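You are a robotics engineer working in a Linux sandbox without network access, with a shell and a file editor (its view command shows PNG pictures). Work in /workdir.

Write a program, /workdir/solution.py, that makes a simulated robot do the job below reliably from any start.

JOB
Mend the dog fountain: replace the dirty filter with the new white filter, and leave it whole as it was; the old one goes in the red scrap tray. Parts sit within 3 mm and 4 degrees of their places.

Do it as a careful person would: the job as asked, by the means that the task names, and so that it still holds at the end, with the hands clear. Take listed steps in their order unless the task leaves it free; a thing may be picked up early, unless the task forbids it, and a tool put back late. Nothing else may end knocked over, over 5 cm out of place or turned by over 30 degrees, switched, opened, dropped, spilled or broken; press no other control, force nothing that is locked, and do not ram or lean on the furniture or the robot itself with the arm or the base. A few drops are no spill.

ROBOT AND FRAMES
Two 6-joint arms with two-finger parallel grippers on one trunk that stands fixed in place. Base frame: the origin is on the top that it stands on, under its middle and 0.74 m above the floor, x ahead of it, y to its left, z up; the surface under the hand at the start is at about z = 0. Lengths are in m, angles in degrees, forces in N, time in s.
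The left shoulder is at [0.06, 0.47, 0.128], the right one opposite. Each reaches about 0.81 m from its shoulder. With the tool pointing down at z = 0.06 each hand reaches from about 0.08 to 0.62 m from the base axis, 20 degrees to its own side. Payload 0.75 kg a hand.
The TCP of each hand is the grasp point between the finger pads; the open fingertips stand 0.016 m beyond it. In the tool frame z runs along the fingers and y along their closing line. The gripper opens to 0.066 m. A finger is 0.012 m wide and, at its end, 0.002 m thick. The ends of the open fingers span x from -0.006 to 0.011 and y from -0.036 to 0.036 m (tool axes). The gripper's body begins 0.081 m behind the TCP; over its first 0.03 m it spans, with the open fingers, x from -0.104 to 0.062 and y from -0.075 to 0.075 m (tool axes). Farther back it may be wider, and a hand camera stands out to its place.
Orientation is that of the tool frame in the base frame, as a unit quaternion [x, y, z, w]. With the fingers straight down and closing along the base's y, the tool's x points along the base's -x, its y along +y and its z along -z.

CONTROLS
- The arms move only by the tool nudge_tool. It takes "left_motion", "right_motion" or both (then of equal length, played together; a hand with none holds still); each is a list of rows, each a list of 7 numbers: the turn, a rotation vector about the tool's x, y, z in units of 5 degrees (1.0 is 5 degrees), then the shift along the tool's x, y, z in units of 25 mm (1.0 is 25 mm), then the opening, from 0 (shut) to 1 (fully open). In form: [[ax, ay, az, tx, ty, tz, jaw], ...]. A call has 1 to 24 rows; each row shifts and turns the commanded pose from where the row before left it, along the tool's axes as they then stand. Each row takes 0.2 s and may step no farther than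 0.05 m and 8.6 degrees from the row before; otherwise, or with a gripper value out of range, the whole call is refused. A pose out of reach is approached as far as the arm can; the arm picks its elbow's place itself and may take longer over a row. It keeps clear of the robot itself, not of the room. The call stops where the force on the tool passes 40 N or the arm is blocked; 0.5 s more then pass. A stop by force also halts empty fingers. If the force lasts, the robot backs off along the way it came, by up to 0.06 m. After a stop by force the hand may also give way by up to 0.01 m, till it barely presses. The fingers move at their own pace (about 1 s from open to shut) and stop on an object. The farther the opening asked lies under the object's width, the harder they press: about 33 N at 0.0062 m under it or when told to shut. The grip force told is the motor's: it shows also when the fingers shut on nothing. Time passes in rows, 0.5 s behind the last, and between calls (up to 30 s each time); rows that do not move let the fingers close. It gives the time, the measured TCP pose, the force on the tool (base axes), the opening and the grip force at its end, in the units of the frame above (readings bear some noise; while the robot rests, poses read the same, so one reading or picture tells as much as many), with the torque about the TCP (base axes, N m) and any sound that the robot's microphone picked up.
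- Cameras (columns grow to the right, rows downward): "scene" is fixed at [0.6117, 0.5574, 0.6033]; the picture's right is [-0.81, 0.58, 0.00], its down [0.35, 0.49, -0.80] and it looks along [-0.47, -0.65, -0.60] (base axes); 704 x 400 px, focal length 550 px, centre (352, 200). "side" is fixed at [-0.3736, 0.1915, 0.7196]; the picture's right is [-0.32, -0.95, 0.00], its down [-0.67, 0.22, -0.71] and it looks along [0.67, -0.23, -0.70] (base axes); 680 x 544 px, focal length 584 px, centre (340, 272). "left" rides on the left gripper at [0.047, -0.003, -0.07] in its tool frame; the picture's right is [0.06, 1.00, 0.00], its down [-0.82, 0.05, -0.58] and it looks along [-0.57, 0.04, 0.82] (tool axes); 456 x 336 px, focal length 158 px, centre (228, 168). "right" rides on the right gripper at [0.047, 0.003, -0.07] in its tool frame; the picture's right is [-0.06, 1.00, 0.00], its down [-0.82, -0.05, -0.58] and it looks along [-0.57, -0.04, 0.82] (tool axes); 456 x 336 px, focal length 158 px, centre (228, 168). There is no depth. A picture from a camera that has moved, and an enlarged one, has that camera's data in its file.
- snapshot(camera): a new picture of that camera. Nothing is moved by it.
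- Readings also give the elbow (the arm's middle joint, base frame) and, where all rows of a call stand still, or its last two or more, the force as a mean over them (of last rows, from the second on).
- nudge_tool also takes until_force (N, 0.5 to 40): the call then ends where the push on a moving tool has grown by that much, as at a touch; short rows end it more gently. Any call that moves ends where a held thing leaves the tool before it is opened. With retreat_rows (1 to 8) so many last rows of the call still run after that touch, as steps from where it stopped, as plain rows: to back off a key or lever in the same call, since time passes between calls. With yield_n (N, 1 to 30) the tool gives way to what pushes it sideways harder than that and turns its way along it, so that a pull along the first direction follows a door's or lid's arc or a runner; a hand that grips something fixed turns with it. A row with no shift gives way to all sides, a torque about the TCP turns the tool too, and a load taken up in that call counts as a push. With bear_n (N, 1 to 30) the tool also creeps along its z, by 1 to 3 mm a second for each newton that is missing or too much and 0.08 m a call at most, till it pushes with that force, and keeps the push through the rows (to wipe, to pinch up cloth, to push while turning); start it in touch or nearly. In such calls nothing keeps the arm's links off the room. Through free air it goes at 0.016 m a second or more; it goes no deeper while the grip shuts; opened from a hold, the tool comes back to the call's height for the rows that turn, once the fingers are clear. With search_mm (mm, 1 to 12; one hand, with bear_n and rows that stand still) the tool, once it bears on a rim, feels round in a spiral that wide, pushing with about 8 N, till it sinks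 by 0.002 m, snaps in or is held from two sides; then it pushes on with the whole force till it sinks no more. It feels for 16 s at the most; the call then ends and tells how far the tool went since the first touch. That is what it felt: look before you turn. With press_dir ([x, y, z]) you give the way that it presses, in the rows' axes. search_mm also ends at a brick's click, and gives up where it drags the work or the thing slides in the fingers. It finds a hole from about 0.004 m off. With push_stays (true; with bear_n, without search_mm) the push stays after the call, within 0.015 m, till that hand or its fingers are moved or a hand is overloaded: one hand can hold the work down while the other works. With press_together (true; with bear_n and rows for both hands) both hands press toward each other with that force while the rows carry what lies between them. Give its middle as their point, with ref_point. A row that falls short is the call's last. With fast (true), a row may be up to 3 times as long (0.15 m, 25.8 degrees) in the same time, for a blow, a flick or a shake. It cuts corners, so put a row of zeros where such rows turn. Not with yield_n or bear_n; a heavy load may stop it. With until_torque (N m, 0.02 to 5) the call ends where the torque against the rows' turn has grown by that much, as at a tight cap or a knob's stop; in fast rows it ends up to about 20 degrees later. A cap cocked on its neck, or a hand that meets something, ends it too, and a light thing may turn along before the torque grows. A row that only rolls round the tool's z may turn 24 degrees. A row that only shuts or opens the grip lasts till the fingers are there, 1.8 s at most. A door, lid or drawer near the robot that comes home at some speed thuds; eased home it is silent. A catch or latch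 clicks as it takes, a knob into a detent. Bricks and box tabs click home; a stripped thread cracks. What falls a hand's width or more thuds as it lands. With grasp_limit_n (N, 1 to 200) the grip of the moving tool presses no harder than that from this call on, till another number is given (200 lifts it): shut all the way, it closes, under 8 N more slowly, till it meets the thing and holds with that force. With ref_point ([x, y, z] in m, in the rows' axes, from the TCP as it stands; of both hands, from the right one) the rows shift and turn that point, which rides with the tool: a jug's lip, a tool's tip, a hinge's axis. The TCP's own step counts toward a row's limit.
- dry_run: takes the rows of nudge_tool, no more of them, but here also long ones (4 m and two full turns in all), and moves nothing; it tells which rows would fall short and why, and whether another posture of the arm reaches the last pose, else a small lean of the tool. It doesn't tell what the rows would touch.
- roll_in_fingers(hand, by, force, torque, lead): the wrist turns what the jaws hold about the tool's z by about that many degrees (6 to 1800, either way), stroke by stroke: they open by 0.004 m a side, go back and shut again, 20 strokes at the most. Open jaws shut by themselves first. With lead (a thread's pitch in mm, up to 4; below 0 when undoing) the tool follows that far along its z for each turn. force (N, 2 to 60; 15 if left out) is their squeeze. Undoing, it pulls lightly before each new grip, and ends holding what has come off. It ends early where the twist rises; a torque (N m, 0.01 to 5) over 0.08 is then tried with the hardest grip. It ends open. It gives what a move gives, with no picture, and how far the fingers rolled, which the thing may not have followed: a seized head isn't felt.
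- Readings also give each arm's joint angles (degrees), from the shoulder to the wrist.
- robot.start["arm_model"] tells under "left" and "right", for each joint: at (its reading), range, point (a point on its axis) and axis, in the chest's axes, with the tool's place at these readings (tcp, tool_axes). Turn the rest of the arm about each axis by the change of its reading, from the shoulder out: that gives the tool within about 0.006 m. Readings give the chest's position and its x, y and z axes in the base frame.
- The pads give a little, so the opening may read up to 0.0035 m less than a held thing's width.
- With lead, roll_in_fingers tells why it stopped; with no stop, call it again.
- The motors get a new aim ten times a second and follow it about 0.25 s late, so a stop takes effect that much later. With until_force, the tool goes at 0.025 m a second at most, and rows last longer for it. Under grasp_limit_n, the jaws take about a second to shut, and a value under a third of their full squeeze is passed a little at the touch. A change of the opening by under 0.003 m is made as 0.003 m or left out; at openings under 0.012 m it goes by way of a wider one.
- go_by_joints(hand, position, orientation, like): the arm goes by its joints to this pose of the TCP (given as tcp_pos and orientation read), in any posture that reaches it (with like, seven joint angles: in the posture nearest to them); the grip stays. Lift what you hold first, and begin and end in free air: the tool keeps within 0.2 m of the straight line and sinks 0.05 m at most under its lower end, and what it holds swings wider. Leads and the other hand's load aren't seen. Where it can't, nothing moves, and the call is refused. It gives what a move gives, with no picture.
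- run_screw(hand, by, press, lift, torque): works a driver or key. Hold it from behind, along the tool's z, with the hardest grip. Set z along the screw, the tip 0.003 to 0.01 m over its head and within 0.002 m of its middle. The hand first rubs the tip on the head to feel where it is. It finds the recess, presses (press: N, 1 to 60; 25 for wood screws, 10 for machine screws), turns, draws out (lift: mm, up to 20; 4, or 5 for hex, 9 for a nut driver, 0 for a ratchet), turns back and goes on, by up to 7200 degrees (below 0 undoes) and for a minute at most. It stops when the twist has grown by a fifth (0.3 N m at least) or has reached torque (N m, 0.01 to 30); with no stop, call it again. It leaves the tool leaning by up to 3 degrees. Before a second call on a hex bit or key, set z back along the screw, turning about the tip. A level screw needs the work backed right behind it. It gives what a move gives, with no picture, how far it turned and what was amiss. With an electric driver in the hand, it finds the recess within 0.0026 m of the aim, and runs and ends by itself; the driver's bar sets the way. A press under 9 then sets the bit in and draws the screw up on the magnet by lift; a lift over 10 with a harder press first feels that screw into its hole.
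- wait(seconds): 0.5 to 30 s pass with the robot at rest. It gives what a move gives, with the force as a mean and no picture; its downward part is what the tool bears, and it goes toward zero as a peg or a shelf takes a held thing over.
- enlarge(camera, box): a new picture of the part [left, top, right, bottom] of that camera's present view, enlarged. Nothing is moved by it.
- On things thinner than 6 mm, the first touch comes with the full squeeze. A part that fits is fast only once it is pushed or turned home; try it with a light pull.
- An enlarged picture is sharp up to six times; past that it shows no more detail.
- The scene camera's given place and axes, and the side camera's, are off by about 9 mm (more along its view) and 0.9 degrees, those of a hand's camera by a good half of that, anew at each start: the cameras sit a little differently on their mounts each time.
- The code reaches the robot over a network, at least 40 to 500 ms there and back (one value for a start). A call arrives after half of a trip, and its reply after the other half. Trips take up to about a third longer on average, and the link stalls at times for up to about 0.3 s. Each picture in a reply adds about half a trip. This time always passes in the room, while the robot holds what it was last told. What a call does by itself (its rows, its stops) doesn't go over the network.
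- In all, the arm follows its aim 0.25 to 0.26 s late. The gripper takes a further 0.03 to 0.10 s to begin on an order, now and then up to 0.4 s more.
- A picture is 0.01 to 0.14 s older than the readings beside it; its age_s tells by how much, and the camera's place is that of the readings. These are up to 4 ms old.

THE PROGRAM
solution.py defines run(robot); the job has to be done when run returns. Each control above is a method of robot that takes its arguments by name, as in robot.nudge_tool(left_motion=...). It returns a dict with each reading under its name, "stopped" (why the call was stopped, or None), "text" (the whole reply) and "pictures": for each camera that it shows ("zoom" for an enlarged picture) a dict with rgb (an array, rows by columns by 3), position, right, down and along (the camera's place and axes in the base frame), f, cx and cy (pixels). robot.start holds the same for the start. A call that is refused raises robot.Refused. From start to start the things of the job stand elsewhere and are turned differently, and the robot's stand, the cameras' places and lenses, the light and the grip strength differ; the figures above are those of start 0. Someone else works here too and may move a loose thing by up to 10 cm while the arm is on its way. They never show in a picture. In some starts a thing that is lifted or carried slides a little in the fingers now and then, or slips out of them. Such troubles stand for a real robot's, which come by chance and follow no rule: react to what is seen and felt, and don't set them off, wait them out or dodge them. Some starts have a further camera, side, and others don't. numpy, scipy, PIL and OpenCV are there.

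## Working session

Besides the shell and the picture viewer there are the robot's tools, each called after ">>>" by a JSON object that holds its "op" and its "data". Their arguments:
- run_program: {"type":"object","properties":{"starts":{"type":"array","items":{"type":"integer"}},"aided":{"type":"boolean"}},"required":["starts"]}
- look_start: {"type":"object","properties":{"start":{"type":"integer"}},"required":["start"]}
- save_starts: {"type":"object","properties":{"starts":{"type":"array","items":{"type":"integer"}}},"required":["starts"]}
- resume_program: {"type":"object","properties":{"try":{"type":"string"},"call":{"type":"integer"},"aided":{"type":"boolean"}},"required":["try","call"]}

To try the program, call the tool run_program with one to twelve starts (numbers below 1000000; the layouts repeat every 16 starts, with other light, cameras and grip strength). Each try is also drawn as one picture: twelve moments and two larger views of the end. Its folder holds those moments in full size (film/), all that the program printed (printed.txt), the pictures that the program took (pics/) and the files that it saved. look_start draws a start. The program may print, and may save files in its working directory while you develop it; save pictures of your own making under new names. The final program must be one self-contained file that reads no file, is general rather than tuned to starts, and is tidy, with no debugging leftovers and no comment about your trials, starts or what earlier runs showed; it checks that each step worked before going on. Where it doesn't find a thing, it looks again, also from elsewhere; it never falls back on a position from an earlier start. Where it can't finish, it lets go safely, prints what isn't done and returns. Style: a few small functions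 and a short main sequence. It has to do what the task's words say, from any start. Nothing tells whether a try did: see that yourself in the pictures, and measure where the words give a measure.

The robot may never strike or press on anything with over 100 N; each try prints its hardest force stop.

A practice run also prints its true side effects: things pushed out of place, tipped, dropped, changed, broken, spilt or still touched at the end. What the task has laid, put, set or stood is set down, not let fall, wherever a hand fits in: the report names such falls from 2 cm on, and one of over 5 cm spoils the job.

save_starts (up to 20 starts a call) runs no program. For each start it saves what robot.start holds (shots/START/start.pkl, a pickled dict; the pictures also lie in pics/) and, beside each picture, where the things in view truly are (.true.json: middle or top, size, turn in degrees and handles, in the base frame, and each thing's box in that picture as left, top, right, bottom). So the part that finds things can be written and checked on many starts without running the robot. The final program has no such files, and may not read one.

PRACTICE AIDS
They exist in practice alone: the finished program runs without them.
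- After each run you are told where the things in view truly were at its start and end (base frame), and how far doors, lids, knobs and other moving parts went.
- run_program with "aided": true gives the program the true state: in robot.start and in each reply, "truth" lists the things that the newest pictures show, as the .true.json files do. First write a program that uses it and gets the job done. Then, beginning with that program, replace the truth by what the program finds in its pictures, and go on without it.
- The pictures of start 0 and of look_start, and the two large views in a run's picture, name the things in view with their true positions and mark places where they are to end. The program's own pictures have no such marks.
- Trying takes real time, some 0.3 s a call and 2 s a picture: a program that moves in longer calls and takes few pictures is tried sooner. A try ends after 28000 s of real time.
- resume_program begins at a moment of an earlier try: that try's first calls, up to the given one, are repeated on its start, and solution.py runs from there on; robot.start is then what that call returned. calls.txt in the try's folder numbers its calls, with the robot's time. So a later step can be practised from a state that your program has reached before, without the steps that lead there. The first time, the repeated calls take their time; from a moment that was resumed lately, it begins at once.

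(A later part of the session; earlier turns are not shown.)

```bash
cd /workdir; for s in 8 15 5; do echo == $s; awk '/> put_on_peg.*dish/{c++} c>=1' runs/018_start$s/log.txt | cut -c1-190 | head -40; done
```

```text
== 8
[182 223s] > put_on_peg right dish [ 215.1 -161.    59.6] ax[0. 0.] s1.00 0.129
[182 223s] > carry right [ 215.1 -161.    59.6] 0.14459104296258438
[183 226s]         . r 8 [   3.3   -5.5 -114.7] -> [ 285.3 -461.7  162.5] [0.3, -0.7, -3.4] 0.052 
[184 229s]         . r 11 [-87.9 283.4 -21.1] -> [ 220.1 -161.9  164.6] [-2.3, -4.9, -1.8] 0.052 
[185 229s]       fit#58 bell [ 218.2 -166.1  145.2] ax[-0.9  1.1] s0.91 moved [ 0. -0.  0.] -true [ 6.  -7.9 -0.8] tilt 2
[185 229s] < carry ([ 4.5  0.2 19.4] ax[-0.1  0.1] s0.00, 0.052)
[185 229s] > line_up right dish [ 215.1 -161.    59.6] ax[0. 0.] s1.00 0.08 0.003
[186 230s]         . r 2 [-3.2  5.   5. ] -> [ 220.  -155.4  163.7] [1.1, 0.1, 1.3] 0.052 
[187 231s]         . r 2 [2.6 1.9 4.6] -> [ 217.1 -155.6  159.2] [-0.2, 1.6, 2.2] 0.052 
[188 231s]       fit#59 bell [ 214.9 -159.4  139.7] ax[-0.1 -0.3] s0.92 moved [-0.  0. -0.] -true [ 5.9 -7.4 -1.3] tilt 1
[188 231s]       fit#60 dish [ 215.1 -161.    60. ] ax[-0.  -0.1] s1.00 moved [-0.  -0.   0.4] -true [ 6.1 -7.1 -2. ] tilt 0
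[188 231s] < line_up [  0.2  -1.7 -79.7]
[188 231s] > line_up right dish [ 215.1 -161.    60. ] ax[0. 0.] s0.00 0.07200000000000001 0.0015
[189 233s]         . r 2 [ 1.  -0.4  7.8] -> [ 216.1 -157.   152.4] [0.0, 0.5, 1.6] 0.052 
[190 234s]         . r 1 [-0.4 -1.1  1. ] -> [ 215.9 -157.7  149.4] [-0.5, -1.7, 1.1] 0.052 
[191 235s]         . r 1 [-1.  -1.1 -2.1] -> [ 216.  -157.7  149.4] [0.2, -0.8, -0.3] 0.052 
[192 236s]         . r 1 [-0.9 -1.1 -2.1] -> [ 216.8 -157.1  149.5] [0.1, -0.6, -1.2] 0.052 
[193 236s]       fit#61 bell [ 214.6 -161.   130.1] ax[0.1 0.2] s0.91 moved [ 0. -0.  0.] -true [ 5.6 -7.  -0.9] tilt 1
[193 236s]       fit#62 dish [ 214.9 -161.2   59.8] ax[ 0.1 -0. ] s1.00 moved [-0.2 -0.2 -0.2] -true [ 5.9 -7.2 -2.2] tilt 0
[193 236s] < line_up [  0.3  -0.2 -70.3]
[193 236s] > lower right [ 214.9 -161.2  115.3] 13
[194 239s]         . r 12 [-1.4  1.7 34.7] -> [ 218.  -156.3  139. ] [0.2, -1.3, -1.0] 0.0519 13
[194 239s] STOPPED stopped in row 9 (right hand): the force on the tool changed by as much as was asked; the commanded pose now lies on the row's line, as far along as t
[194 239s] < lower (array([1.1, 1.4, 4.2]), [0.2, -1.3, -1.0])
[194 239s] > press_home right
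[195 241s]         . r 24 [-1.1  2.9 46.9] -> [ 218.4 -156.4  138.7] [0.1, -0.9, -0.9] 0.0514 21
[195 241s] STOPPED stopped in row 9 (right hand): the force on the tool changed by as much as was asked; the commanded pose now lies on the row's line, as far along as t
[196 245s]         . r 24 [-0.7  2.8 46.9] -> [ 218.4 -156.   135.1] [0.0, -1.1, 2.7] 0.0514 30
[196 245s] STOPPED stopped in row 13 (right hand): the force on the tool changed by as much as was asked; the commanded pose now lies on the row's line, as far along as 
[196 245s] < press_home (False, [0.0, -1.1, 2.7])
[196 245s] > let_go  right
[197 246s]         . r 1 [0. 0. 0.] -> [ 218.3 -156.1  135.2] [0.3, 1.0, 0.1] 0.066 
[198 247s]         . r 4 [  0.1  -1.8 -29.9] -> [ 217.7 -157.1  158.4] [0.0, -0.9, -2.6] 0.066 
[198 247s] < let_go bowl=[210, -154, 39]/0 white=[210, -154, 50]/0 dish=[209, -154, 75]/0 spout=[210, -154, 95]/0 bell=[210, -154, 132]/0 tray=[481, -212, 13]/0 dirty=[486, -204, 14]/0
[199 249s]         . r 4 [  1.2  -3.5 -57.6] -> [ 217.1 -157.4  216.1] [-0.8, 0.6, -3.4] 0.066 
[200 250s]         . r 1 [-2.2 -0.3  0.1] -> [ 218.1 -156.8  221.9] [-1.5, -4.2, -3.1] 0.066 
[201 250s]       fit#63 bell [ 215.8 -160.1  115.2] ax[0.4 0.4] s0.99 moved [-0.8 -0.9 -0.3] -true [ 5.8 -6.  -3.8] tilt 0
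[202 253s]         . r 12 [  96.1 -299.4 -100.4] -> [ 300.7 -468.6  340.9] [-2.5, 1.1, -4.0] 0.066 
== 15
[208 274s] > put_on_peg right dish [227.4 -62.1  59.9] ax[0. 0.] s1.00 0.129
[208 274s] > carry right [227.4 -62.1  59.9] 0.1449362705864715
[209 276s]         . r 8 [  -3.    -3.  -116.1] -> [ -46.7 -153.7  164.9] [0.1, -0.7, -3.6] 0.0521 
[210 278s]         . r 4 [ 17.2 -97.7   2.7] -> [  48.7 -143.6  169.1] [-1.0, 4.2, 0.6] 0.0521 
[211 280s]         . r 7 [-103.4 -167.9   12.5] -> [229.8 -60.9 162. ] [-2.0, -6.5, -2.1] 0.0521 
[212 280s]       fit#64 bell [228.2 -65.  142.2] ax[0.5 0.5] s0.74 moved [ 0.  -0.1  0.1] -true [-1.7  4.1 -0.8] tilt 1
[212 280s] < carry ([ 4.3 -0.1 19.8] ax[-0.2 -0.1] s0.00, 0.0521)
[212 280s] > line_up right dish [227.4 -62.1  59.9] ax[0. 0.] s1.00 0.08 0.003
[213 282s]         . r 1 [-2.1  1.9  2.2] -> [230.9 -57.9 161.9] [-1.4, -3.1, -1.1] 0.0521 
[214 282s]       fit#65 bell [229.2 -61.8 142.1] ax[ 0.2 -0.1] s0.74 moved [-0.1  0.   0. ] -true [-1.8  5.2  0.1] tilt 1
[214 282s]       fit#66 dish [227.1 -62.   60.7] ax[-0.   0.2] s1.00 moved [-0.3  0.1  0.7] -true [-1.9  6.  -1.3] tilt 0
[214 282s] < line_up [ -2.1  -0.3 -81.5]
[214 282s] > line_up right dish [227.1 -62.   60.7] ax[0. 0.] s0.00 0.07200000000000001 0.0015
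[215 283s]         . r 2 [1.4 2.3 9.4] -> [230.  -55.5 156.9] [1.4, 0.7, 2.4] 0.0521 
[216 285s]         . r 2 [3.1 0.3 4.3] -> [228.8 -58.3 149.4] [2.0, 1.9, 2.6] 0.0521 
[217 286s]         . r 1 [-0.2  0.  -3. ] -> [228.  -60.6 149.2] [-0.5, -1.4, -0.4] 0.0521 
[218 286s]         . r 1 [-2.6  0.2 -3.2] -> [227.5 -59.6 150.3] [-2.2, -5.5, -2.9] 0.0521 
[219 286s]       fit#67 bell [225.8 -63.7 130.5] ax[0.4 0.6] s0.74 moved [ 0.  -0.  -0.1] -true [-2.1  5.5 -0.5] tilt 1
[219 286s]       fit#68 dish [227.1 -62.3  60.7] ax[-0.1 -0.1] s1.00 moved [ 0.1 -0.3  0. ] -true [-1.9  5.7 -1.3] tilt 0
[219 286s] < line_up [  1.3   1.4 -69.8]
[219 286s] > lower right [227.1 -62.3 116.2] 13
[220 290s]         . r 12 [-0.5  0.5 34.3] -> [230.2 -53.9 145.4] [-1.7, -3.5, -1.1] 0.0518 13
[220 290s] STOPPED stopped in row 9 (right hand): the force on the tool changed by as much as was asked; the commanded pose now lies on the row's line, as far along as t
[221 291s]         . r 10 [ 6.3  0.8 29.1] -> [229.9 -55.2 145.4] [-2.7, -6.6, -1.6] 0.0516 13
[221 291s] STOPPED stopped in row 6 (right hand): the force on the tool changed by as much as was asked; the commanded pose now lies on the row's line, as far along as t
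[221 291s] < lower (array([1.4, 3.6, 9.3]), [-2.7, -6.6, -1.6])
[222 309s]         . r 3 [0 0 0] -> [228.9 -56.7 140. ] [-3.2, -11.2, 12.8] 0.0516 
[222 309s] > lower right [227.1 -62.3 116.2] 13
[223 312s]         . r 9 [ 3.   0.5 23.8] -> [228.8 -56.7 139.8] [0.8, 1.1, 4.4] 0.0516 13
[223 312s] STOPPED stopped in row 8 (right hand): the force on the tool changed by as much as was asked; the commanded pose now lies on the row's line, as far along as t
[223 312s] < lower (array([0.4, 2.3, 3.7]), [0.8, 1.1, 4.4])
[223 312s] > press_home right
[224 315s]         . r 24 [ 3.3  1.9 46.8] -> [228.7 -57.  141.3] [-1.8, -4.5, -0.5] 0.0516 21
[224 315s] STOPPED stopped in row 12 (right hand): the force on the tool changed by as much as was asked; the commanded pose now lies on the row's line, as far along as 
[225 319s]         . r 24 [ 4.   1.8 46.8] -> [228.5 -57.1 139.1] [0.3, -0.3, 1.8] 0.0514 30
[225 319s] STOPPED stopped in row 16 (right hand): the force on the tool changed by as much as was asked; the commanded pose now lies on the row's line, as far along as 
[225 319s] < press_home (False, [0.3, -0.3, 1.8])
[225 319s] > let_go  right
[226 320s]         . r 1 [0. 0. 0.] -> [228.2 -56.8 139.1] [0.2, 0.4, 0.4] 0.066 
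[227 321s]         . r 4 [ -3.3  -1.  -29.8] -> [228.  -58.5 158.8] [0.1, -0.7, -3.2] 0.066 
== 5
[196 278s] > put_on_peg right dish [187.2 -91.3  60.9] ax[0. 0.] s0.96 0.129
[196 278s] > carry right [187.2 -91.3  60.9] 0.14591832085331852
[197 280s]         . r 8 [  -1.9    2.5 -116.2] -> [ 226.7 -281.7  163. ] [-0.3, 0.7, -2.9] 0.0512 
[198 283s]         . r 7 [-144.4  133.9    3.6] -> [191.  -89.6 172.2] [-2.1, -5.2, -2.3] 0.0512 
[199 283s]       fit#56 bell [189.7 -93.4 152.1] ax[-0.1 -0.1] s0.91 moved [-0.2  0.3 -0.3] -true [-6.3  0.6  0.1] tilt 1
[199 283s] < carry ([ 4.   0.2 20.1] ax[ 0.1 -0.7] s0.00, 0.0512)
[199 283s] > line_up right dish [187.2 -91.3  60.9] ax[0. 0.] s0.96 0.08 0.003
[200 285s]         . r 3 [-1.1  2.8 11.3] -> [191.  -83.9 164.8] [-1.0, 0.2, 1.0] 0.0512 
[201 286s]         . r 2 [4.2 1.2 3.7] -> [189.2 -86.7 160.2] [-0.1, -0.1, 2.3] 0.0512 
[202 286s]       fit#57 bell [188.  -90.6 140.2] ax[-0.1 -0.1] s0.89 moved [ 0.  -0.   0.1] -true [-6.   1.4  0.2] tilt 1
[202 286s]       fit#58 dish [187.8 -90.9  61.6] ax[-0.2  0.3] s1.00 moved [0.6 0.4 0.6] -true [-5.3  1.2 -0.4] tilt 0
[202 286s] < line_up [ -0.2  -0.3 -78.6]
[202 286s] > line_up right dish [187.8 -90.9  61.6] ax[0. 0.] s0.00 0.07200000000000001 0.0015
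[203 288s]         . r 2 [ 0.4 -0.2  6.6] -> [189.3 -86.5 155.5] [1.2, 1.0, 1.1] 0.0512 
[204 289s]         . r 1 [0.6 0.  1.9] -> [188.9 -87.2 153.7] [0.0, 0.2, 2.1] 0.0512 
[205 289s]       fit#59 bell [187.7 -91.  133.6] ax[-0.1  0.1] s0.92 moved [ 0.   0.1 -0.1] -true [-5.3  2.   0.6] tilt 1
[205 289s]       fit#60 dish [187.8 -90.9  61.7] ax[-0.3  0. ] s1.00 moved [ 0.1 -0.   0.1] -true [-5.2  1.1 -0.3] tilt 0
[205 289s] < line_up [  0.1   0.1 -71.9]
[205 289s] > lower right [187.8 -90.9 117.2] 13
[206 292s]         . r 13 [ 0.3 -1.3 36.4] -> [189.  -86.6 137.8] [-0.4, -1.5, -5.2] 0.0512 13
[206 292s] STOPPED stopped in row 9 (right hand): the force on the tool changed by as much as was asked; the commanded pose now lies on the row's line, as far along as t
[206 292s] TEXT heard: snap
[206 292s] < lower (array([-0. ,  0.7,  0.5]), [-0.4, -1.5, -5.2])
[206 292s] > press_home right
[207 295s]         . r 24 [ 1.1 -1.7 47. ] -> [189.  -86.7 137.7] [0.1, -1.9, -5.2] 0.0512 21
[207 295s] STOPPED stopped in row 11 (right hand): the force on the tool changed by as much as was asked; the commanded pose now lies on the row's line, as far along as 
[207 295s] < press_home (True, [0.1, -1.9, -5.2])
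[207 295s] > let_go  right
[208 296s]         . r 1 [0. 0. 0.] -> [187.4 -90.8 138.3] [-1.9, -4.6, -1.2] 0.066 
[209 298s]         . r 4 [ -0.2   1.  -30. ] -> [187.5 -89.8 160.8] [0.7, -0.3, -3.4] 0.066 
[209 298s] < let_go bowl=[193, -92, 39]/0 white=[193, -92, 50]/0 dish=[193, -92, 75]/0 spout=[193, -92, 95]/0 bell=[193, -92, 130]/0 tray=[19, 170, 13]/0 dirty=[4, 173, 14]/0
[210 300s]         . r 4 [  0.6   1.9 -55.1] -> [187.1 -89.7 214.2] [0.4, 0.3, -2.6] 0.066 
[211 301s]         . r 1 [-3.8 -0.8 -1.9] -> [186.8 -86.1 217.2] [0.0, 2.3, -1.0] 0.066 
[212 301s]       fit#61 bell [187.4 -90.9 115.9] ax[0.5 0.9] s0.92 moved [-0.5 -0.7 -1.7] -true [-5.5  1.3 -1.1] tilt 0
[213 305s]         . r 15 [ 121.1 -346.3 -141.3] -> [ 295.6 -475.9  339.3] [-1.9, 1.3, -2.5] 0.066 
```

```bash
cd /workdir; for s in 7 14; do echo == $s; awk '/> pick_up.*white/{c++} c>=1' runs/018_start$s/log.txt | cut -c1-170 | head -72 | grep -v 'STOPPED stopped.*as much'; done
```

```text
== 7
[99 140s] > pick_up  left white filter
[100 144s]         . l 9 [250.   88.6 -11.1] -> [178.2 236.  215.6] [0.6, -3.2, 1.0] 0.0654 
[101 144s]       fit#25 white filter [192.2 226.3   7.6] ax[-3.2 14.5] s1.00 moved [ 7.3  4.3 -0.6] -true [12.6  1.9  0.3] tilt 15
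[102 147s]         . l 11 [ 25.8   4.6 150.9] -> [188.1 240.4  66.8] [-0.8, -1.2, 2.4] 0.0654 
[103 147s]       fit#26 white filter [182.7 228.7   4.3] ax[ 0.4 15.7] s1.00 moved [-9.5  2.3 -3.3] -true [ 3.8  4.4 -3.1] tilt 15
[104 149s]         . l 3 [ 7.7 -6.3 35. ] -> [185.2 233.8  30.9] [-1.0, -2.2, 2.1] 0.0654 
[105 149s]       fit#27 white filter [179.5 228.6   3. ] ax[ 1.3 16.1] s0.98 moved [-3.3 -0.1 -1.3] -true [ 0.7  4.4 -4.4] tilt 15
[106 151s]         . l 1 [ 2.8 -3.8  4.5] -> [182.1 233.4  25.8] [-0.4, 0.1, 2.7] 0.0654 
[107 153s]         . l 1 [0. 0. 0.] -> [182.3 233.4  25.3] [0.3, 0.8, 5.2] 0.0517 
[108 153s]       fit#28 white filter [181.2 228.8   2.2] ax[ 1.1 15.7] s0.98 moved [ 1.7  0.2 -0.9] -true [ 0.4  2.5 -4.2] tilt 15
[109 155s]         . l 3 [ -0.9   1.  -11.9] -> [177.  240.   30.1] [-0.6, 0.2, -4.0] 0.0517 
[110 156s]         . l 5 [ -8.1   4.7 -22.9] -> [182.9 242.6  53.5] [-0.8, -0.5, -3.4] 0.0517 
[110 156s] < pick_up ([ 4.7  0.4 23.2] ax[-6.7 -0.2] s0.00, 0.0517, 6)
[110 156s] > put_on_peg left bowl [177.9 -43.2  -5. ] ax[0. 0.] s0.86 0.078
[110 156s] > carry left [177.9 -43.2  -5. ] 0.09103574516859925
[111 158s]         . l 5 [-19.   -4.2 -57.4] -> [182.5 243.9 114.4] [0.7, 1.2, -3.5] 0.0517 
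[112 161s]         . l 10 [-261.8 -104.7   56.5] -> [184.9 -44.9 118.7] [-0.9, 7.6, -2.3] 0.0517 
[113 161s]       fit#29 white filter [184.6 -42.6  95.3] ax[ 0.  -0.3] s0.96 moved [-0.2  0.3  0.2] -true [ 7.6  3.3 -4.7] tilt 0
[113 161s] < carry ([ 5.1  0.3 22.9] ax[-7.1  0.1] s0.00, 0.0517)
[113 161s] > line_up left bowl [177.9 -43.2  -5. ] ax[0. 0.] s0.86 0.091 0.003
[114 163s]         . l 3 [ 1.8 -7.5  8.5] -> [178.2 -49.3 116. ] [1.1, -1.0, 2.7] 0.0517 
[115 164s]         . l 2 [4.4 0.2 6.2] -> [175.7 -45.7 105.3] [0.5, -4.0, 1.9] 0.0517 
[116 165s]         . l 1 [-0.6  2.8 -3.9] -> [175.6 -45.3 105.2] [0.6, -2.5, 0.1] 0.0517 
[117 166s]         . l 1 [-1.   2.8 -3.9] -> [177.4 -43.5 105.2] [-0.3, 0.5, -1.9] 0.0517 
[118 166s]       fit#30 white filter [177.2 -41.   81.9] ax[-0.2 -0.8] s0.95 moved [0.  0.1 0.1] -true [ 7.2  2.9 -4.1] tilt 1
[118 166s]       fit#31 bowl [179.1 -42.6  -5.3] ax[0.1 0. ] s0.90 moved [ 1.1  0.6 -0.3] -true [ 8.1  2.4 -5.3] tilt 0
[118 166s] < line_up [  1.8  -1.7 -87.2]
[118 166s] > line_up left bowl [179.1 -42.6  -5.3] ax[0. 0.] s0.00 0.083 0.0015
[119 168s]         . l 1 [-1.4  1.2  4.4] -> [180.1 -46.8 105.8] [1.5, -4.8, 0.8] 0.0517 
[120 169s]         . l 2 [ 2.5 -0.7  4.5] -> [180.1 -45.8 100.2] [1.3, -6.5, 0.1] 0.0517 
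[121 170s]         . l 1 [ 1.  -0.5 -1. ] -> [179.  -45.   98.5] [1.1, -7.6, -0.1] 0.0517 
[122 171s]         . l 1 [-0.2  0.6 -2.5] -> [178.  -41.8  98.6] [-0.6, 3.0, -2.6] 0.0517 
[123 171s]       fit#32 white filter [177.6 -39.2  75.4] ax[ 0.3 -0.7] s0.96 moved [-0.  0.  0.] -true [ 7.6  2.6 -3.6] tilt 1
[123 171s]       fit#33 bowl [178.5 -42.6  -5.4] ax[0.1 0. ] s0.95 moved [-0.6  0.  -0.1] -true [ 7.6  2.4 -5.4] tilt 0
[124 173s]         . l 1 [-3.3  0.2 -2. ] -> [179.3 -44.3 100.9] [0.8, -0.7, -1.5] 0.0517 
[125 173s]       fit#34 white filter [179.1 -42.   77.6] ax[-0.1  0. ] s0.93 moved [ 0. -0. -0.] -true [ 7.1  3.  -4.4] tilt 0
[125 173s]       fit#35 bowl [178.9 -42.1  -5.5] ax[-0.1 -0. ] s0.94 moved [ 0.4  0.5 -0.1] -true [ 7.8  2.9 -5.5] tilt 0
[125 173s] < line_up [ -0.2  -0.1 -83.1]
[125 173s] > lower left [178.9 -42.1  34.5] 13
[126 176s]         . l 22 [ 5.4 -5.4 62.6] -> [180.7 -49.7  96.9] [-0.2, 0.2, 1.0] 0.0517 13
[127 178s]         . l 20 [11.7 -5.2 58. ] -> [181.1 -51.5  96.7] [-0.7, 1.6, 0.2] 0.0513 13
[127 178s] < lower (array([ 2.3, -8.4, 38.8]), [-0.7, 1.6, 0.2])
[128 196s]         . l 3 [0 0 0] -> [180.2 -55.4  96. ] [1.0, -3.7, 9.9] 0.0513 
[128 196s] > lower left [178.9 -42.1  34.5] 13
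[129 199s]         . l 20 [18.6 -3.5 56.1] -> [180.7 -57.   92.4] [-0.1, -0.1, 0.8] 0.0513 13
[130 202s]         . l 19 [20.3 -3.  52.1] -> [180.9 -57.   92.4] [-0.3, 1.4, 0.9] 0.0513 13
[130 202s] < lower (array([  2.3, -15.1,  34.5]), [-0.3, 1.4, 0.9])
[130 202s] > line_up left bowl [178.9 -42.1  -5.5] ax[0. 0.] s0.00 0.083 0.0015
[131 204s]         . l 4 [ 11.3   1.8 -10.1] -> [178.1 -42.6 102.2] [-1.1, 6.0, -1.3] 0.0513 
[132 205s]         . l 1 [-1.8  0.5  1.6] -> [178.3 -44.3 101. ] [-2.3, 7.6, -1.8] 0.0513 
[133 205s]       fit#36 white filter [177.3 -38.1  80. ] ax[  3.5 -19.5] s1.00 moved [-0.8  3.8  2.3] -true [ 6.9  3.5 -3.6] tilt 21
[133 205s]       fit#37 bowl [178.8 -42.3  -5.1] ax[ 0.1 -0. ] s0.93 moved [-0.  -0.1  0.3] -true [ 7.9  2.7 -5.1] tilt 0
[134 207s]         . l 4 [3.4 0.9 0.6] -> [178.4 -43.4  92.8] [1.0, -7.3, -0.8] 0.0513 
[135 208s]         . l 2 [-0.6  1.1 -7.3] -> [179.6 -40.6  98.9] [1.5, -7.2, -0.9] 0.0513 
[136 208s]       fit#38 white filter [180.  -42.1  76.9] ax[0.  0.3] s0.98 moved [ 0.  -0.1 -0.2] -true [ 3.   1.9 -7.1] tilt 1
[136 208s]       fit#39 bowl [176.3 -43.5  -7.8] ax[-0.5 -0.2] s0.92 moved [-2.5 -1.3 -2.7] -true [ 5.   1.4 -7.8] tilt 0
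[137 210s]         . l 1 [-0.  -4.   1.6] -> [178.7 -40.9  99.1] [1.1, -3.9, -0.8] 0.0513 
[138 210s]         . l 1 [ 0.2 -3.1  1.7] -> [176.2 -41.5  99. ] [0.4, -3.4, 0.1] 0.0513 
[139 212s]         . l 1 [ 0.2 -0.5  1.8] -> [174.7 -40.1  99.5] [-0.7, 5.3, -1.1] 0.0513 
[140 212s]         . l 1 [-1.1  0.6  3. ] -> [175.8 -41.6  99.1] [-1.1, 6.0, -0.7] 0.0513 
[141 212s]       fit#40 white filter [176.2 -43.   77.1] ax[-0.3 -0.2] s0.96 moved [-0.  0.  0.] -true [ 3.2  2.  -5.9] tilt 1
[141 212s]       fit#41 bowl [176.5 -43.5  -7.2] ax[-0.6 -0.1] s0.83 moved [0.2 0.  0.6] -true [ 5.1  1.5 -7.3] tilt 0
[141 212s] < line_up [  0.2  -0.5 -84.3]
[141 212s] > lower left [176.5 -43.5  32.8] 13
[142 216s]         . l 22 [26.5 -4.1 58.4] -> [177.2 -51.8  93. ] [1.0, -0.6, -0.6] 0.0513 13
[143 219s]         . l 20 [34.5 -2.9 47.8] -> [177.7 -54.8  92.1] [0.6, 0.4, 1.2] 0.0513 13
== 14
[99 129s] > pick_up  left white filter
[100 133s]         . l 9 [216.  119.8  -5.5] -> [211.4 247.4 215.5] [1.1, -3.5, 1.2] 0.0655 
[101 133s]       fit#25 white filter [192.1 242.8   9.7] ax[-0.6 14.3] s0.99 moved [-16.4 -14.8  -3.1] -true [-2.  -6.7  2.4] tilt 15
[102 136s]         . l 11 [ 33.2  -2.4 147.8] -> [192.8 256.   68.2] [-1.5, -1.6, 2.6] 0.0655 
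[103 136s]       fit#26 white filter [192.6 247.1   7.8] ax[-0.6 14.5] s0.98 moved [ 0.5  4.3 -1.9] -true [-1.5 -2.4  0.5] tilt 15
[104 138s]         . l 3 [ 2.9  2.7 33.6] -> [195.4 250.9  35. ] [0.4, -0.3, 1.9] 0.0655 
[105 138s]       fit#27 white filter [192.7 246.4   7.5] ax[-0.6 14.4] s0.98 moved [ 0.1 -0.7 -0.4] -true [-1.4 -3.1  0.1] tilt 15
[106 140s]         . l 1 [-0.1 -1.3  4.8] -> [195.  250.4  30. ] [0.3, 0.7, 2.0] 0.0655 
[107 141s]         . l 1 [0. 0. 0.] -> [194.9 250.4  29.8] [0.3, 0.8, 2.9] 0.0529 
[108 141s]       fit#28 white filter [193.8 247.5   7. ] ax[-1.1 14.1] s0.95 moved [ 1.2  1.1 -0.5] -true [-1.4 -2.1  0.6] tilt 14
[109 143s]         . l 3 [ -0.2  -0.1 -12. ] -> [190.3 256.   35. ] [0.3, 0.5, -3.7] 0.0529 
[110 145s]         . l 5 [ -5.9   1.6 -23.5] -> [193.9 258.1  58.7] [-0.7, -0.3, -3.3] 0.0529 
[110 145s] < pick_up ([ 3.1  0.5 22.8] ax[ 0.2 -0.8] s0.00, 0.0529, 0)
[110 145s] > put_on_peg left bowl [189.7  12.1  -1.8] ax[0. 0.] s0.94 0.078
[110 145s] > carry left [189.7  12.1  -1.8] 0.09419978910601079
[111 147s]         . l 4 [-13.9  -7.6 -56.1] -> [194.3 257.5 114.7] [0.3, 0.5, -3.7] 0.0529 
[112 149s]         . l 9 [-220.5 -104.5   38.2] -> [195.1  10.8 122. ] [-1.6, 6.7, -2.2] 0.0529 
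[113 149s]       fit#29 white filter [194.1  14.   99.3] ax[ 0.5 -0.4] s0.97 moved [-0.3  0.1  0.2] -true [-4.8 -4.1 -1.7] tilt 1
[113 149s] < carry ([ 3.3  0.2 22.7] ax[-0.3 -0.1] s0.00, 0.0529)
[113 149s] > line_up left bowl [189.7  12.1  -1.8] ax[0. 0.] s0.94 0.091 0.003
[114 151s]         . l 3 [-0.1 -4.9 10.2] -> [191.4   4.9 115.7] [1.3, -0.7, 1.6] 0.0529 
[115 152s]         . l 2 [4.4 0.1 3.7] -> [189.5   8.4 110. ] [1.2, -1.4, 0.4] 0.0529 
[116 152s]       fit#30 white filter [188.9  11.7  87.5] ax[-0.6 -0.4] s0.96 moved [0.1 0.1 0.2] -true [-4.2 -5.4 -0.5] tilt 1
[116 152s]       fit#31 bowl [191.1  11.3  -1.7] ax[-0.  -0.1] s0.92 moved [ 1.4 -0.8  0.1] -true [-3.9 -5.7 -1.7] tilt 0
[116 152s] < line_up [  2.1  -0.3 -89.2]
[116 152s] > line_up left bowl [191.1  11.3  -1.7] ax[0. 0.] s0.00 0.083 0.0015
[117 154s]         . l 2 [-0.7  2.3  6.1] -> [188.1   7.7 103.9] [0.1, -2.4, 1.1] 0.0529 
[118 155s]         . l 1 [-0.5  3.8 -0. ] -> [191.7  10.3 103. ] [-1.6, 4.2, 0.2] 0.0529 
[119 156s]         . l 1 [-2.1 -0.4 -0.8] -> [192.3  10.3 102.1] [-2.6, 6.1, -1.2] 0.0529 
[120 157s]         . l 1 [-1.9 -1.  -1.7] -> [193.3   7.9 104.7] [-2.7, 6.4, -1.5] 0.0529 
[121 157s]       fit#32 white filter [192.5  11.1  82.2] ax[ 0.1 -0.2] s0.96 moved [-0.  0.  0.] -true [-3.5 -4.9 -0.8] tilt 0
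[121 157s]       fit#33 bowl [191.1  12.   -2. ] ax[-0.1 -0. ] s0.90 moved [ 0.   0.6 -0.3] -true [-4.  -5.1 -2. ] tilt 0
[121 157s] < line_up [ -1.4   0.9 -84.2]
[121 157s] > lower left [191.1  12.   38. ] 13
[122 161s]         . l 22 [ 2.9 -0.3 64.2] -> [194.2  -0.1  88.5] [-0.7, 0.2, -0.1] 0.0524 13
[123 163s]         . l 17 [11.5  1.  47.5] -> [194.4  -0.7  85.5] [-0.6, 2.2, -2.6] 0.052 13
[124 166s]         . l 16 [12.4  0.9 44.4] -> [194.8  -3.3  81.6] [0.3, -2.6, 3.2] 0.0517 13
[124 166s] < lower (array([  3.3, -13.8,  20.9]), [0.3, -2.6, 3.2])
[125 184s]         . l 3 [0 0 0] -> [194.6  -7.7  75.7] [-2.1, 8.5, 10.6] 0.0514 
[125 184s] > lower left [191.1  12.   38. ] 13
[126 186s]         . l 14 [19.3  2.3 33.8] -> [195.1  -9.1  75.5] [1.4, -3.5, 2.8] 0.0513 13
[126 186s] < lower (array([  3.8, -20.2,  14.8]), [1.4, -3.5, 2.8])
[126 186s] > line_up left bowl [191.1  12.   -2. ] ax[0. 0.] s0.00 0.083 0.0015
[127 189s]         . l 7 [ 15.7   1.4 -29.4] -> [191.1   5.5  93.8] [1.8, -7.1, -6.1] 0.0513 
[128 190s]         . l 3 [ 2.8  1.5 -9.8] -> [190.8   7.9 102.8] [1.8, -9.3, -5.3] 0.0513 
[129 191s]         . l 1 [ 0.6  1.3 -0.7] -> [190.8   8.  103.3] [1.7, -8.5, -5.4] 0.0513 
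[130 191s]       fit#34 white filter [190.   11.1  80.8] ax[0.1 0. ] s0.00 moved [0. 0. 0.] -true [-4.  -3.9 -4.2] tilt 89
[130 191s]       fit#35 bowl [191.1  12.   -2. ] ax[0. 0.] s0.00 moved [0. 0. 0.] -true [ -0.9 -18.   -2. ] tilt 0
[130 191s] < line_up [  1.1   0.9 -82.8]
[130 191s] > lower left [191.1  12.   38. ] 13
[131 197s]         . l 21 [ 2.2  2.2 62.8] -> [192.    8.   74.9] [-1.0, 2.5, -1.8] 0.0513 13
[132 198s]         . l 12 [ 2.2  0.5 34.4] -> [191.8   8.1  74.8] [-2.7, 3.0, -0.8] 0.0513 13
[132 198s] < lower (array([ 0.1, -1.4, 14.2]), [-2.7, 3.0, -0.8])
[133 214s]         . l 3 [0 0 0] -> [179.1   5.3  74.9] [2.9, -7.4, 9.5] 0.0513 
[133 214s] > lower left [191.1  12.   38. ] 13
[134 216s]         . l 13 [ 1.6 13.6 34.2] -> [179.1   5.4  75. ] [0.1, -0.1, 2.5] 0.0513 13
[134 216s] < lower (array([-12.4,  -4.6,  14.4]), [0.1, -0.1, 2.5])
[134 216s] TROUBLE the white filter does not go on
[134 216s] bowl=[192, 30, 39]/0 white=[183, 11, 66]/89 dish=[408, 125, 13]/0 spout=[408, 124, 34]/0 bell=[401, 283, 13]/0 tray=[6, 148, 13]/0 dirty=[6, 150, 14]/0
[134 216s] > free_spot  left white filter
[134 216s] < free_spot [303. 244.   0.]
[134 216s] > carry left [303. 244.   0.] 0.14719978910601078
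[135 218s]         . l 7 [ -7.6  -0.9 -94.5] -> [179.3   6.  158.3] [0.6, -0.2, -3.2] 0.0513 
[136 221s]         . l 9 [139.6 223.5 -20.3] -> [304.2 240.7 173.3] [3.5, -3.5, 0.8] 0.0513 
[137 221s]       fit#36 white filter [301.8 242.3 150.8] ax[0.3 1.6] s0.00 moved [0. 0. 0.] -true [-3.2 -2.4 -3.2] tilt 91
```

```bash
cd /workdir; cat dev/exp.py | head -60; awk '/> pick_up.*white/{c++} c>=1' runs/018_start12/log.txt | grep -v '    \. ' | cut -c1-170 | head -60 | grep -v 'STOPPED stopped.*as much'
```

```text
import numpy as np
def show(tag, r, h='right'):
    T = {t['name']: t for t in r.get('truth', [])}
    s = ' '.join(f"{k.split()[0]}={np.round(np.array(v['centre'])*1000,1).tolist()}/{v['tilt']}" for k, v in T.items() if k in ('dog fountain bowl','white filter'))
    print(tag, r['t'], np.round(np.array(r[h+'_tcp_pos'])*1000,1), r[h+'_contact_force'], (r['stopped'] or '')[:200], [l for l in r['text'].splitlines() if 'heard' in l or ':' not in l[:32]], s)
[92 106s] > pick_up  right white filter
[94 110s]       fit#25 white filter [ 372.  -350.3   10.1] ax[-0.7 -0.6] s0.95 moved [10.7  5.1  6.4] -true [ 1.9 -3.4  2.1] tilt 0
[96 112s]       fit#26 white filter [ 370.5 -349.6    8.4] ax[-0.4 -0.6] s0.96 moved [-1.5  0.8 -1.7] -true [ 0.5 -2.7  0.4] tilt 0
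[98 114s]       fit#27 white filter [ 370.3 -349.6    8.3] ax[-0.  -0.9] s0.99 moved [-0.3  0.  -0.1] -true [ 0.3 -2.7  0.3] tilt 0
[104 119s]       fit#28 white filter [ 370.6 -351.2    8. ] ax[-0.8 -0.6] s0.96 moved [ 0.3 -1.7 -0.3] -true [ 0.5 -2.3 -0. ] tilt 0
[106 122s] < pick_up ([ 3.  -0.3 21.4] ax[0.9 0.6] s0.00, 0.0529, 0)
[106 122s] > put_on_peg right bowl [192.9 -59.6  -2.5] ax[0. 0.] s0.94 0.078
[106 122s] > carry right [192.9 -59.6  -2.5] 0.09345693262870439
[109 127s]       fit#29 white filter [200.1 -65.   95.6] ax[-0.7  0.5] s0.93 moved [-0.3 -0.3  0.4] -true [ 5.  -3.9 -1.4] tilt 1
[109 127s] < carry ([ 3.4 -0.1 21.1] ax[ 0.3 -0. ] s0.00, 0.0522)
[109 127s] > line_up right bowl [192.9 -59.6  -2.5] ax[0. 0.] s0.94 0.091 0.003
[111 128s]       fit#30 white filter [194.4 -57.7  90. ] ax[-0.5  0.3] s0.94 moved [ 0.1 -0.  -0. ] -true [ 5.3 -3.6 -2. ] tilt 1
[111 128s]       fit#31 bowl [192.6 -60.2  -3.1] ax[0.1 0. ] s0.80 moved [-0.3 -0.6 -0.5] -true [ 5.7 -3.2 -3.1] tilt 0
[111 128s] < line_up [ -1.8  -2.6 -93.1]
[111 128s] > line_up right bowl [192.6 -60.2  -3.1] ax[0. 0.] s0.00 0.083 0.0015
[116 133s]       fit#32 white filter [190.  -62.3  76.5] ax[0.4 0.7] s0.97 moved [0. 0. 0.] -true [ 5.1 -4.2 -1.5] tilt 1
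[116 133s]       fit#33 bowl [192.4 -60.4  -3.2] ax[0.2 0.1] s0.85 moved [-0.2 -0.1 -0.2] -true [ 5.5 -3.3 -3.2] tilt 0
[119 135s]       fit#34 white filter [192.8 -60.5  80.3] ax[0.1 0.1] s0.95 moved [-0.  -0.1  0. ] -true [ 4.8 -3.5 -1.7] tilt 0
[119 135s]       fit#35 bowl [192.2 -60.4  -3.1] ax[0.2 0.1] s0.86 moved [-0.2 -0.   0.2] -true [ 5.3 -3.4 -3.1] tilt 0
[119 135s] < line_up [ -0.6   0.1 -83.4]
[119 135s] > lower right [192.2 -60.4  36.9] 13
[121 140s] < lower (array([ 2.1,  3.7, 33.3]), [-2.3, -6.1, -0.3])
[122 149s] STOPPED stopped in row 3 (right hand): it sank and bears again, or is held from two sides; the commanded pose is now the measured one
[122 149s] > lower right [192.2 -60.4  36.9] 13
[123 151s] < lower (array([ 1.4,  3.3, 28. ]), [0.0, -2.2, -4.1])
[123 151s] > line_up right bowl [192.2 -60.4  -3.1] ax[0. 0.] s0.00 0.083 0.0015
[125 152s]       fit#36 white filter [190.4 -66.1  82.1] ax[11.7 25.8] s0.96 moved [-2.  -4.7  2.6] -true [ 5.4 -3.6 -2.2] tilt 30
[125 152s]       fit#37 bowl [192.3 -60.2  -3.1] ax[0.2 0.1] s0.83 moved [ 0.1  0.2 -0. ] -true [ 5.5 -3.1 -3.1] tilt 0
[128 155s]       fit#38 white filter [193.6 -60.5  79.9] ax[0.5 0.6] s0.87 moved [ 0.  -0.1 -0.3] -true [ 2.7 -1.4 -4.1] tilt 1
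[128 155s]       fit#39 bowl [187.8 -56.8  -4.5] ax[ 1.2 -0.2] s0.82 moved [-4.5  3.4 -1.4] -true [ 1.6  0.  -4.6] tilt 0
[133 159s]       fit#40 white filter [186.7 -57.7  78.9] ax[ 0.  -0.1] s0.88 moved [ 0.1  0.  -0. ] -true [ 1.7 -1.7 -4.1] tilt 1
[133 159s]       fit#41 bowl [187.7 -57.   -4.6] ax[ 1.4 -0.4] s0.83 moved [-0.1 -0.2 -0. ] -true [ 1.6 -0.3 -4.6] tilt 0
[133 159s] < line_up [  1.    0.7 -83.5]
[133 159s] > lower right [187.7 -57.   35.4] 13
[135 164s] < lower (array([ 2.3, 13.9, 37.5]), [-0.5, 1.4, -0.2])
[136 182s] > lower right [187.7 -57.   35.4] 13
[138 188s] < lower (array([ 9.9, 19.2,  9.2]), [1.0, 1.6, -0.4])
[138 188s] TROUBLE the white filter does not go on
[138 188s] bowl=[187, -57, 39]/0 white=[198, -33, 60]/63 dish=[36, -247, 13]/0 spout=[36, -246, 34]/0 bell=[198, -252, 13]/0 tray=[455, -195, 13]/0 dirty=[458, -193, 14]/
[138 188s] > free_spot  right white filter
[138 188s] < free_spot [ -75. -143.    0.]
[138 188s] > carry right [ -75. -143.    0.] 0.14645693262870438
[142 193s]       fit#42 white filter [ -71.9 -145.7  143.9] ax[-0.5 -0.2] s0.00 moved [0. 0. 0.] -true [ 9.  -4.7 -6.1] tilt 68
[142 193s] < carry ([ 8.6  0.2 18.8] ax[-27.9  -2.9] s0.00, 0.0511)
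[144 196s] > lower right [ -75.  -143.    -2.5] 6
[146 200s] < lower (array([-2.3,  1.5, 14.8]), [-0.7, 1.6, -0.5])
[146 200s] TROUBLE something lies where the white filter was to go
[146 200s] bowl=[187, -57, 39]/0 white=[-84, -135, 28]/67 dish=[36, -247, 13]/0 spout=[36, -246, 34]/0 bell=[198, -252, 13]/0 tray=[455, -195, 13]/0 dirty=[458, -193, 14]
[146 200s] > free_spot  right white filter
[146 200s] < free_spot [ -75. -143.    0.]
[146 200s] > carry right [ -75. -143.    0.] 0.14645693262870438
```

```bash
cd /workdir; cat > solution.py <<'EOF'
import numpy as np
from scipy.spatial.transform import Rotation as R
np.set_printoptions(precision=1, suppress=True, linewidth=200)
H='left'
def run(robot):
    st={'r':robot.start}
    sh=np.array([0.06,0.47,0]); p0=np.array(robot.start[H+'_tcp_pos']); rad=(p0-sh)*[1,1,0]; rad/=np.linalg.norm(rad); tan=np.cross([0,0,1],rad)
    B=np.array([rad,tan,[0,0,1]]); q0=np.array(robot.start[H+'_joint angles']); R0=R.from_quat(robot.start[H+'_orientation'])
    def go(tag,*moves):
        rows=[[0,0,0,*map(float,R0.inv().apply(np.array(m)@B)/25),0.0] for m in moves]
        r=robot.nudge_tool(**{H+'_motion':rows}); st['r']=r
        print(tag, B@(np.array(r[H+'_tcp_pos'])-p0)*1000, (np.array(r[H+'_joint angles'])-q0)[[0,1,3,4,5,6]], B@(R.from_quat(r[H+'_orientation'])*R0.inv()).as_rotvec(degrees=True), B@r[H+'_contact_force'])
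    go('up',[0,0,20],[0,0,20])
    for i in range(10): go('d4',[0,0,-4])
    for c in ([0,0,0],[2,0,0],[-2,0,0],[-2,0,0],[0,2,0],[0,-2,0],[0,-2,0],[0,0,2],[0,0,-2]):
        go(str(c),np.add([0,8,20],c),[0,0,0],[0,-8,-5],[0,0,-5],[0,0,-5],[0,0,-5])
    go('d4',[0,0,-4]); go('d4',[0,0,-4])
EOF
```

```text
(no output)
```

>>> {"op": "resume_program", "data": {"try": "018_start7", "call": 113, "aided": true}}

```text
start 7: the program ran to its end; ended at 194 s after 22 calls; force stops 0; side effects: fountain filter is still touched; picture: runs/019_start7/film.png
truly, at the start (base frame, m): dog fountain bowl middle [0.172, -0.044, 0.039], turned 96.0 degrees; white filter middle [0.179, 0.227, 0.017], turned 50.0 degrees; fountain drinking dish middle [0.172, -0.044, 0.075], turned 96.0 degrees; fountain spout middle [0.172, -0.044, 0.095], turned 96.0 degrees; fountain bell middle [0.172, -0.044, 0.13], turned 96.0 degrees; scrap tray top [0.014, 0.18, 0.004], turned 92.0 degrees; filter board middle [0.153, 0.164, 0.004], turned 94.0 degrees; red scrap tray middle [0.014, 0.18, 0.013], turned 92.0 degrees
truly, at the end (base frame, m): dog fountain bowl middle [0.171, -0.045, 0.039], turned 96.0 degrees; white filter middle [0.175, -0.049, 0.103], turned 35.0 degrees; fountain drinking dish middle [0.396, -0.133, 0.013], turned 67.0 degrees; fountain spout middle [0.397, -0.132, 0.034], turned 66.0 degrees; fountain bell middle [0.248, -0.232, 0.013], turned 72.0 degrees; scrap tray top [0.014, 0.18, 0.004], turned 92.0 degrees; filter board middle [0.153, 0.164, 0.004], turned 94.0 degrees; red scrap tray middle [0.014, 0.18, 0.013], turned 92.0 degrees; dog fountain leaflet middle [-0.165, -0.01, 0.133], turned 90.0 degrees; orange t-shirt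 middle [0.38, -0.561, 0.011], its own corners (two of the hem, then the upper outer ends) [[0.26, -0.585, 0.013], [0.262, -0.52, 0.009], [0.348, -0.491, 0.009], [0.347, -0.634, 0.011]], the middle of its top edge [0.255, -0.564, 0.008], 27% lying open
up [-0.5  0.  34.2] [ 0.1  0.1 -6.9  0.   7.3 -0.7] [ 0.2  0.6 -0.1] [-4.2 -0.  -3.4]
d4 [ 0.7 -0.2 34.6] [ 0.1  0.1 -6.9  0.   7.  -0.7] [ 0.   0.3 -0.1] [-0.2  0.7 -0.5]
d4 [ 2.  -0.6 34.8] [ 0.1  0.1 -6.9  0.   6.7 -0.7] [ 0.2 -0.  -0.2] [-1.  -0.3  0.8]
d4 [ 2.4 -0.8 31. ] [ 0.1  0.1 -6.2  0.   5.8 -0.7] [ 0.2 -0.2 -0.3] [3.4 0.7 0.9]
d4 [ 2.6 -1.3 27.7] [ 0.2  0.1 -5.5  0.   5.1 -0.7] [ 0.2 -0.2 -0.3] [ 2.7 -0.7  1.8]
d4 [ 2.5 -1.3 23. ] [ 0.2  0.1 -4.6  0.   4.3 -0.7] [ 0.1 -0.1 -0.5] [3.5 0.8 2.5]
d4 [ 3.  -1.6 20.7] [ 0.2  0.1 -4.1  0.   3.6 -0.7] [ 0.1 -0.4 -0.6] [ 1.8 -0.1  2.1]
d4 [ 3.6 -1.6 18.4] [ 0.2  0.1 -3.8 -0.1  3.1 -0.6] [ 0.1 -0.5 -0.5] [1.5 0.4 0.9]
d4 [ 3.2 -2.1 14.1] [ 0.3  0.1 -3.  -0.1  2.3 -0.4] [ 0.1 -0.5 -0.5] [1.  0.9 2.1]
d4 [ 3.4 -2.3 10. ] [ 0.3  0.2 -2.3 -0.1  1.5 -0.4] [ 0.1 -0.5 -0.6] [0.8 0.1 1.3]
d4 [ 3.5 -2.3  6.7] [ 0.3  0.2 -1.8 -0.1  0.9 -0.4] [ 0.1 -0.5 -0.6] [ 0.8 -0.4  1.9]
[0, 0, 0] [ 2.7 -2.4  3.5] [ 0.3  0.3 -1.3 -0.1  0.6 -0.4] [ 0.1 -0.3 -0.6] [ 1.7 -0.4  1.1]
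[2, 0, 0] [ 5.  -1.8  6.3] [ 0.3  0.7 -2.4 -0.1  1.2 -0.5] [ 0.1 -0.5 -0.6] [1.2 0.4 1.8]
[-2, 0, 0] [ 3.6 -1.9  2. ] [ 0.3  0.7 -1.6 -0.1  0.7 -0.4] [ 0.1 -0.1 -0.6] [3.7 0.1 1.1]
[-2, 0, 0] [ 1.6 -1.4 -1.9] [ 0.2  0.6 -0.8 -0.1  0.3 -0.4] [ 0.1  0.3 -0.6] [5.5 1.  1.5]
[0, 2, 0] [ 1.8  1.4 -2.1] [-0.1  0.6 -0.8 -0.1  0.3 -0.7] [ 0.2  0.3 -0.5] [4.7 0.2 1.5]
[0, -2, 0] [ 2.1 -1.1 -0.9] [ 0.2  0.6 -0.9 -0.1  0.4 -0.4] [ 0.1  0.3 -0.5] [4.6 0.1 1.8]
[0, -2, 0] [ 2.4 -2.9  0.8] [ 0.4  0.6 -1.2 -0.1  0.5 -0.2] [ 0.2 -0.  -0.5] [ 4.  -0.6  1.3]
[0, 0, 2] [ 1.8 -2.7 -0.3] [ 0.4  0.6 -1.  -0.1  0.5 -0.2] [ 0.1  0.3 -0.5] [5.  0.3 0.8]
[0, 0, -2] [ 3.  -2.3  1.2] [ 0.3  0.6 -1.2 -0.1  0.5 -0.2] [ 0.1 -0.1 -0.5] [3.2 0.4 1.3]
d4 [ 3.3 -2.4 -1.5] [ 0.3  0.5 -0.7 -0.1 -0.2 -0.1] [ 0.1 -0.3 -0.5] [ 2.9 -0.3  1.3]
d4 [ 2.5 -2.8 -6.4] [ 0.3  0.5  0.2 -0.1 -1.  -0.1] [ 0.2 -0.2 -0.6] [2.4 0.7 3.2]
```

```bash
cd /workdir; cat > dev/e_head.py <<'EOF'
import numpy as np
from scipy.spatial.transform import Rotation as R
np.set_printoptions(precision=1, suppress=True, linewidth=220)
class E:
    def __init__(s, robot, H, names=('fountain bell','fountain spout')):
        s.robot=robot; s.H=H; s.r=robot.start; s.names=names
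        sh=np.array([0.06,0.47*(1 if H=='left' else -1),0]); s.p0=np.array(s.r[H+'_tcp_pos']); rad=(s.p0-sh)*[1,1,0]; rad/=np.linalg.norm(rad)
        s.B=np.array([rad,np.cross([0,0,1],rad),[0,0,1]]); s.R0=R.from_quat(s.r[H+'_orientation']); s.jaw=0.0
    def show(s, tag):
        r=s.r; H=s.H
        T={t['name']:t for t in s.robot.snapshot(camera=H).get('truth',[])}
        print(tag, s.B@(np.array(r[H+'_tcp_pos'])-s.p0)*1000, s.B@(R.from_quat(r[H+'_orientation'])*s.R0.inv()).as_rotvec(degrees=True), 'F', s.B@r[H+'_contact_force'], (r.get('stopped') or '')[30:90],
              [l for l in r['text'].splitlines() if 'heard' in l], [(np.round(np.array(T[n]['centre'])*1000).tolist(),T[n]['tilt']) for n in s.names if n in T])
    def go(s, tag, *moves, **kw):
        rows=[[0,0,0,*map(float,s.R0.inv().apply(np.array(m)@s.B)/25),s.jaw] for m in moves]
        s.r=s.robot.nudge_tool(**{s.H+'_motion':rows},**kw); s.show(tag)
EOF
cat dev/e_head.py > solution.py; cat >> solution.py <<'EOF'
def run(robot):
    e=E(robot,'right'); e.show('0')
    for i in range(9): e.go('d4',[0,0,-2],[0,0,-2])
EOF
```

```text
(no output)
```

>>> {"op": "resume_program", "data": {"try": "018_start8", "call": 194, "aided": true}}

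```text
start 8: the program ran to its end; ended at 253 s after 19 calls; force stops 0; side effects: fountain bell is still touched; picture: runs/020_start8/film.png
truly, at the start (base frame, m): dog fountain bowl middle [0.21, -0.153, 0.039], turned -74.0 degrees; white filter middle [0.362, -0.274, 0.018], turned -80.0 degrees; fountain drinking dish middle [0.21, -0.153, 0.075], turned -74.0 degrees; fountain spout middle [0.21, -0.153, 0.095], turned -74.0 degrees; fountain bell middle [0.21, -0.153, 0.13], turned -74.0 degrees; scrap tray top [0.481, -0.212, 0.004], turned -45.0 degrees; filter board middle [0.366, -0.307, 0.004], turned -42.0 degrees; red scrap tray middle [0.481, -0.212, 0.013], turned -45.0 degrees
truly, at the end (base frame, m): dog fountain bowl middle [0.21, -0.154, 0.039], turned -74.0 degrees; white filter middle [0.21, -0.154, 0.05], turned -45.0 degrees; fountain drinking dish middle [0.209, -0.154, 0.075], turned -79.0 degrees; fountain spout middle [0.21, -0.154, 0.095], turned -79.0 degrees; fountain bell middle [0.21, -0.154, 0.13], turned -70.0 degrees; dirty filter middle [0.486, -0.204, 0.014], turned -105.0 degrees; scrap tray top [0.481, -0.212, 0.004], turned -45.0 degrees; filter board middle [0.366, -0.307, 0.004], turned -42.0 degrees; red scrap tray middle [0.481, -0.212, 0.013], turned -45.0 degrees; dog fountain leaflet middle [0.48, 0.035, 0.133], turned -45.0 degrees
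0 [0. 0. 0.] [0. 0. 0.] F [-0.8  1.1 -2.1]  the force on the tool changed by as much as was asked; the  [] [([210.0, -152.0, 134.0], 13), ([210.0, -154.0, 95.0], 0)]
d4 [0.1 0.3 0.6] [ 0.1  0.2 -0.1] F [-1.6 -0.   4.8]  [] [([210.0, -152.0, 135.0], 13), ([210.0, -154.0, 95.0], 0)]
d4 [0.3 0.1 0.2] [ 0.2  0.  -0.2] F [-2.1 -0.1  9.2]  [] [([210.0, -152.0, 134.0], 13), ([210.0, -154.0, 95.0], 0)]
d4 [ 0.1 -0.  -0.1] [ 0.2 -0.1 -0.2] F [-4.1  0.7 15.8]  [] [([210.0, -152.0, 134.0], 13), ([210.0, -154.0, 95.0], 0)]
d4 [ 0.2 -0.4 -1.4] [ 0.2 -0.5 -0.1] F [-7.2 -0.9 19.6]  [] [([210.0, -152.0, 133.0], 12), ([210.0, -154.0, 95.0], 0)]
d4 [ 0.4 -0.5 -1.9] [ 0.1 -0.6 -0.1] F [-7.4 -0.  24.2]  [] [([210.0, -152.0, 133.0], 11), ([210.0, -154.0, 95.0], 0)]
d4 [ 0.7 -0.2 -6.7] [ 0.2 -1.  -0.1] F [-6.4 -0.3 24.4]  ['heard: snap'] [([210.0, -153.0, 130.0], 2), ([210.0, -154.0, 95.0], 0)]
d4 [ 0.8 -0.5 -7.7] [ 0.3 -1.3 -0.1] F [-7.2 -0.8 26.8]  [] [([210.0, -153.0, 130.0], 2), ([210.0, -154.0, 95.0], 0)]
d4 [  2.6  -0.5 -13.5] [ 0.3 -1.7 -0.1] F [-3.8  0.6 20.4]  [] [([210.0, -153.0, 130.0], 1), ([210.0, -154.0, 95.0], 0)]
d4 [  4.1  -0.5 -20.6] [ 0.3 -1.4 -0. ] F [-0.5  1.4 19.5]  [] [([210.0, -154.0, 130.0], 0), ([210.0, -154.0, 95.0], 0)]
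```

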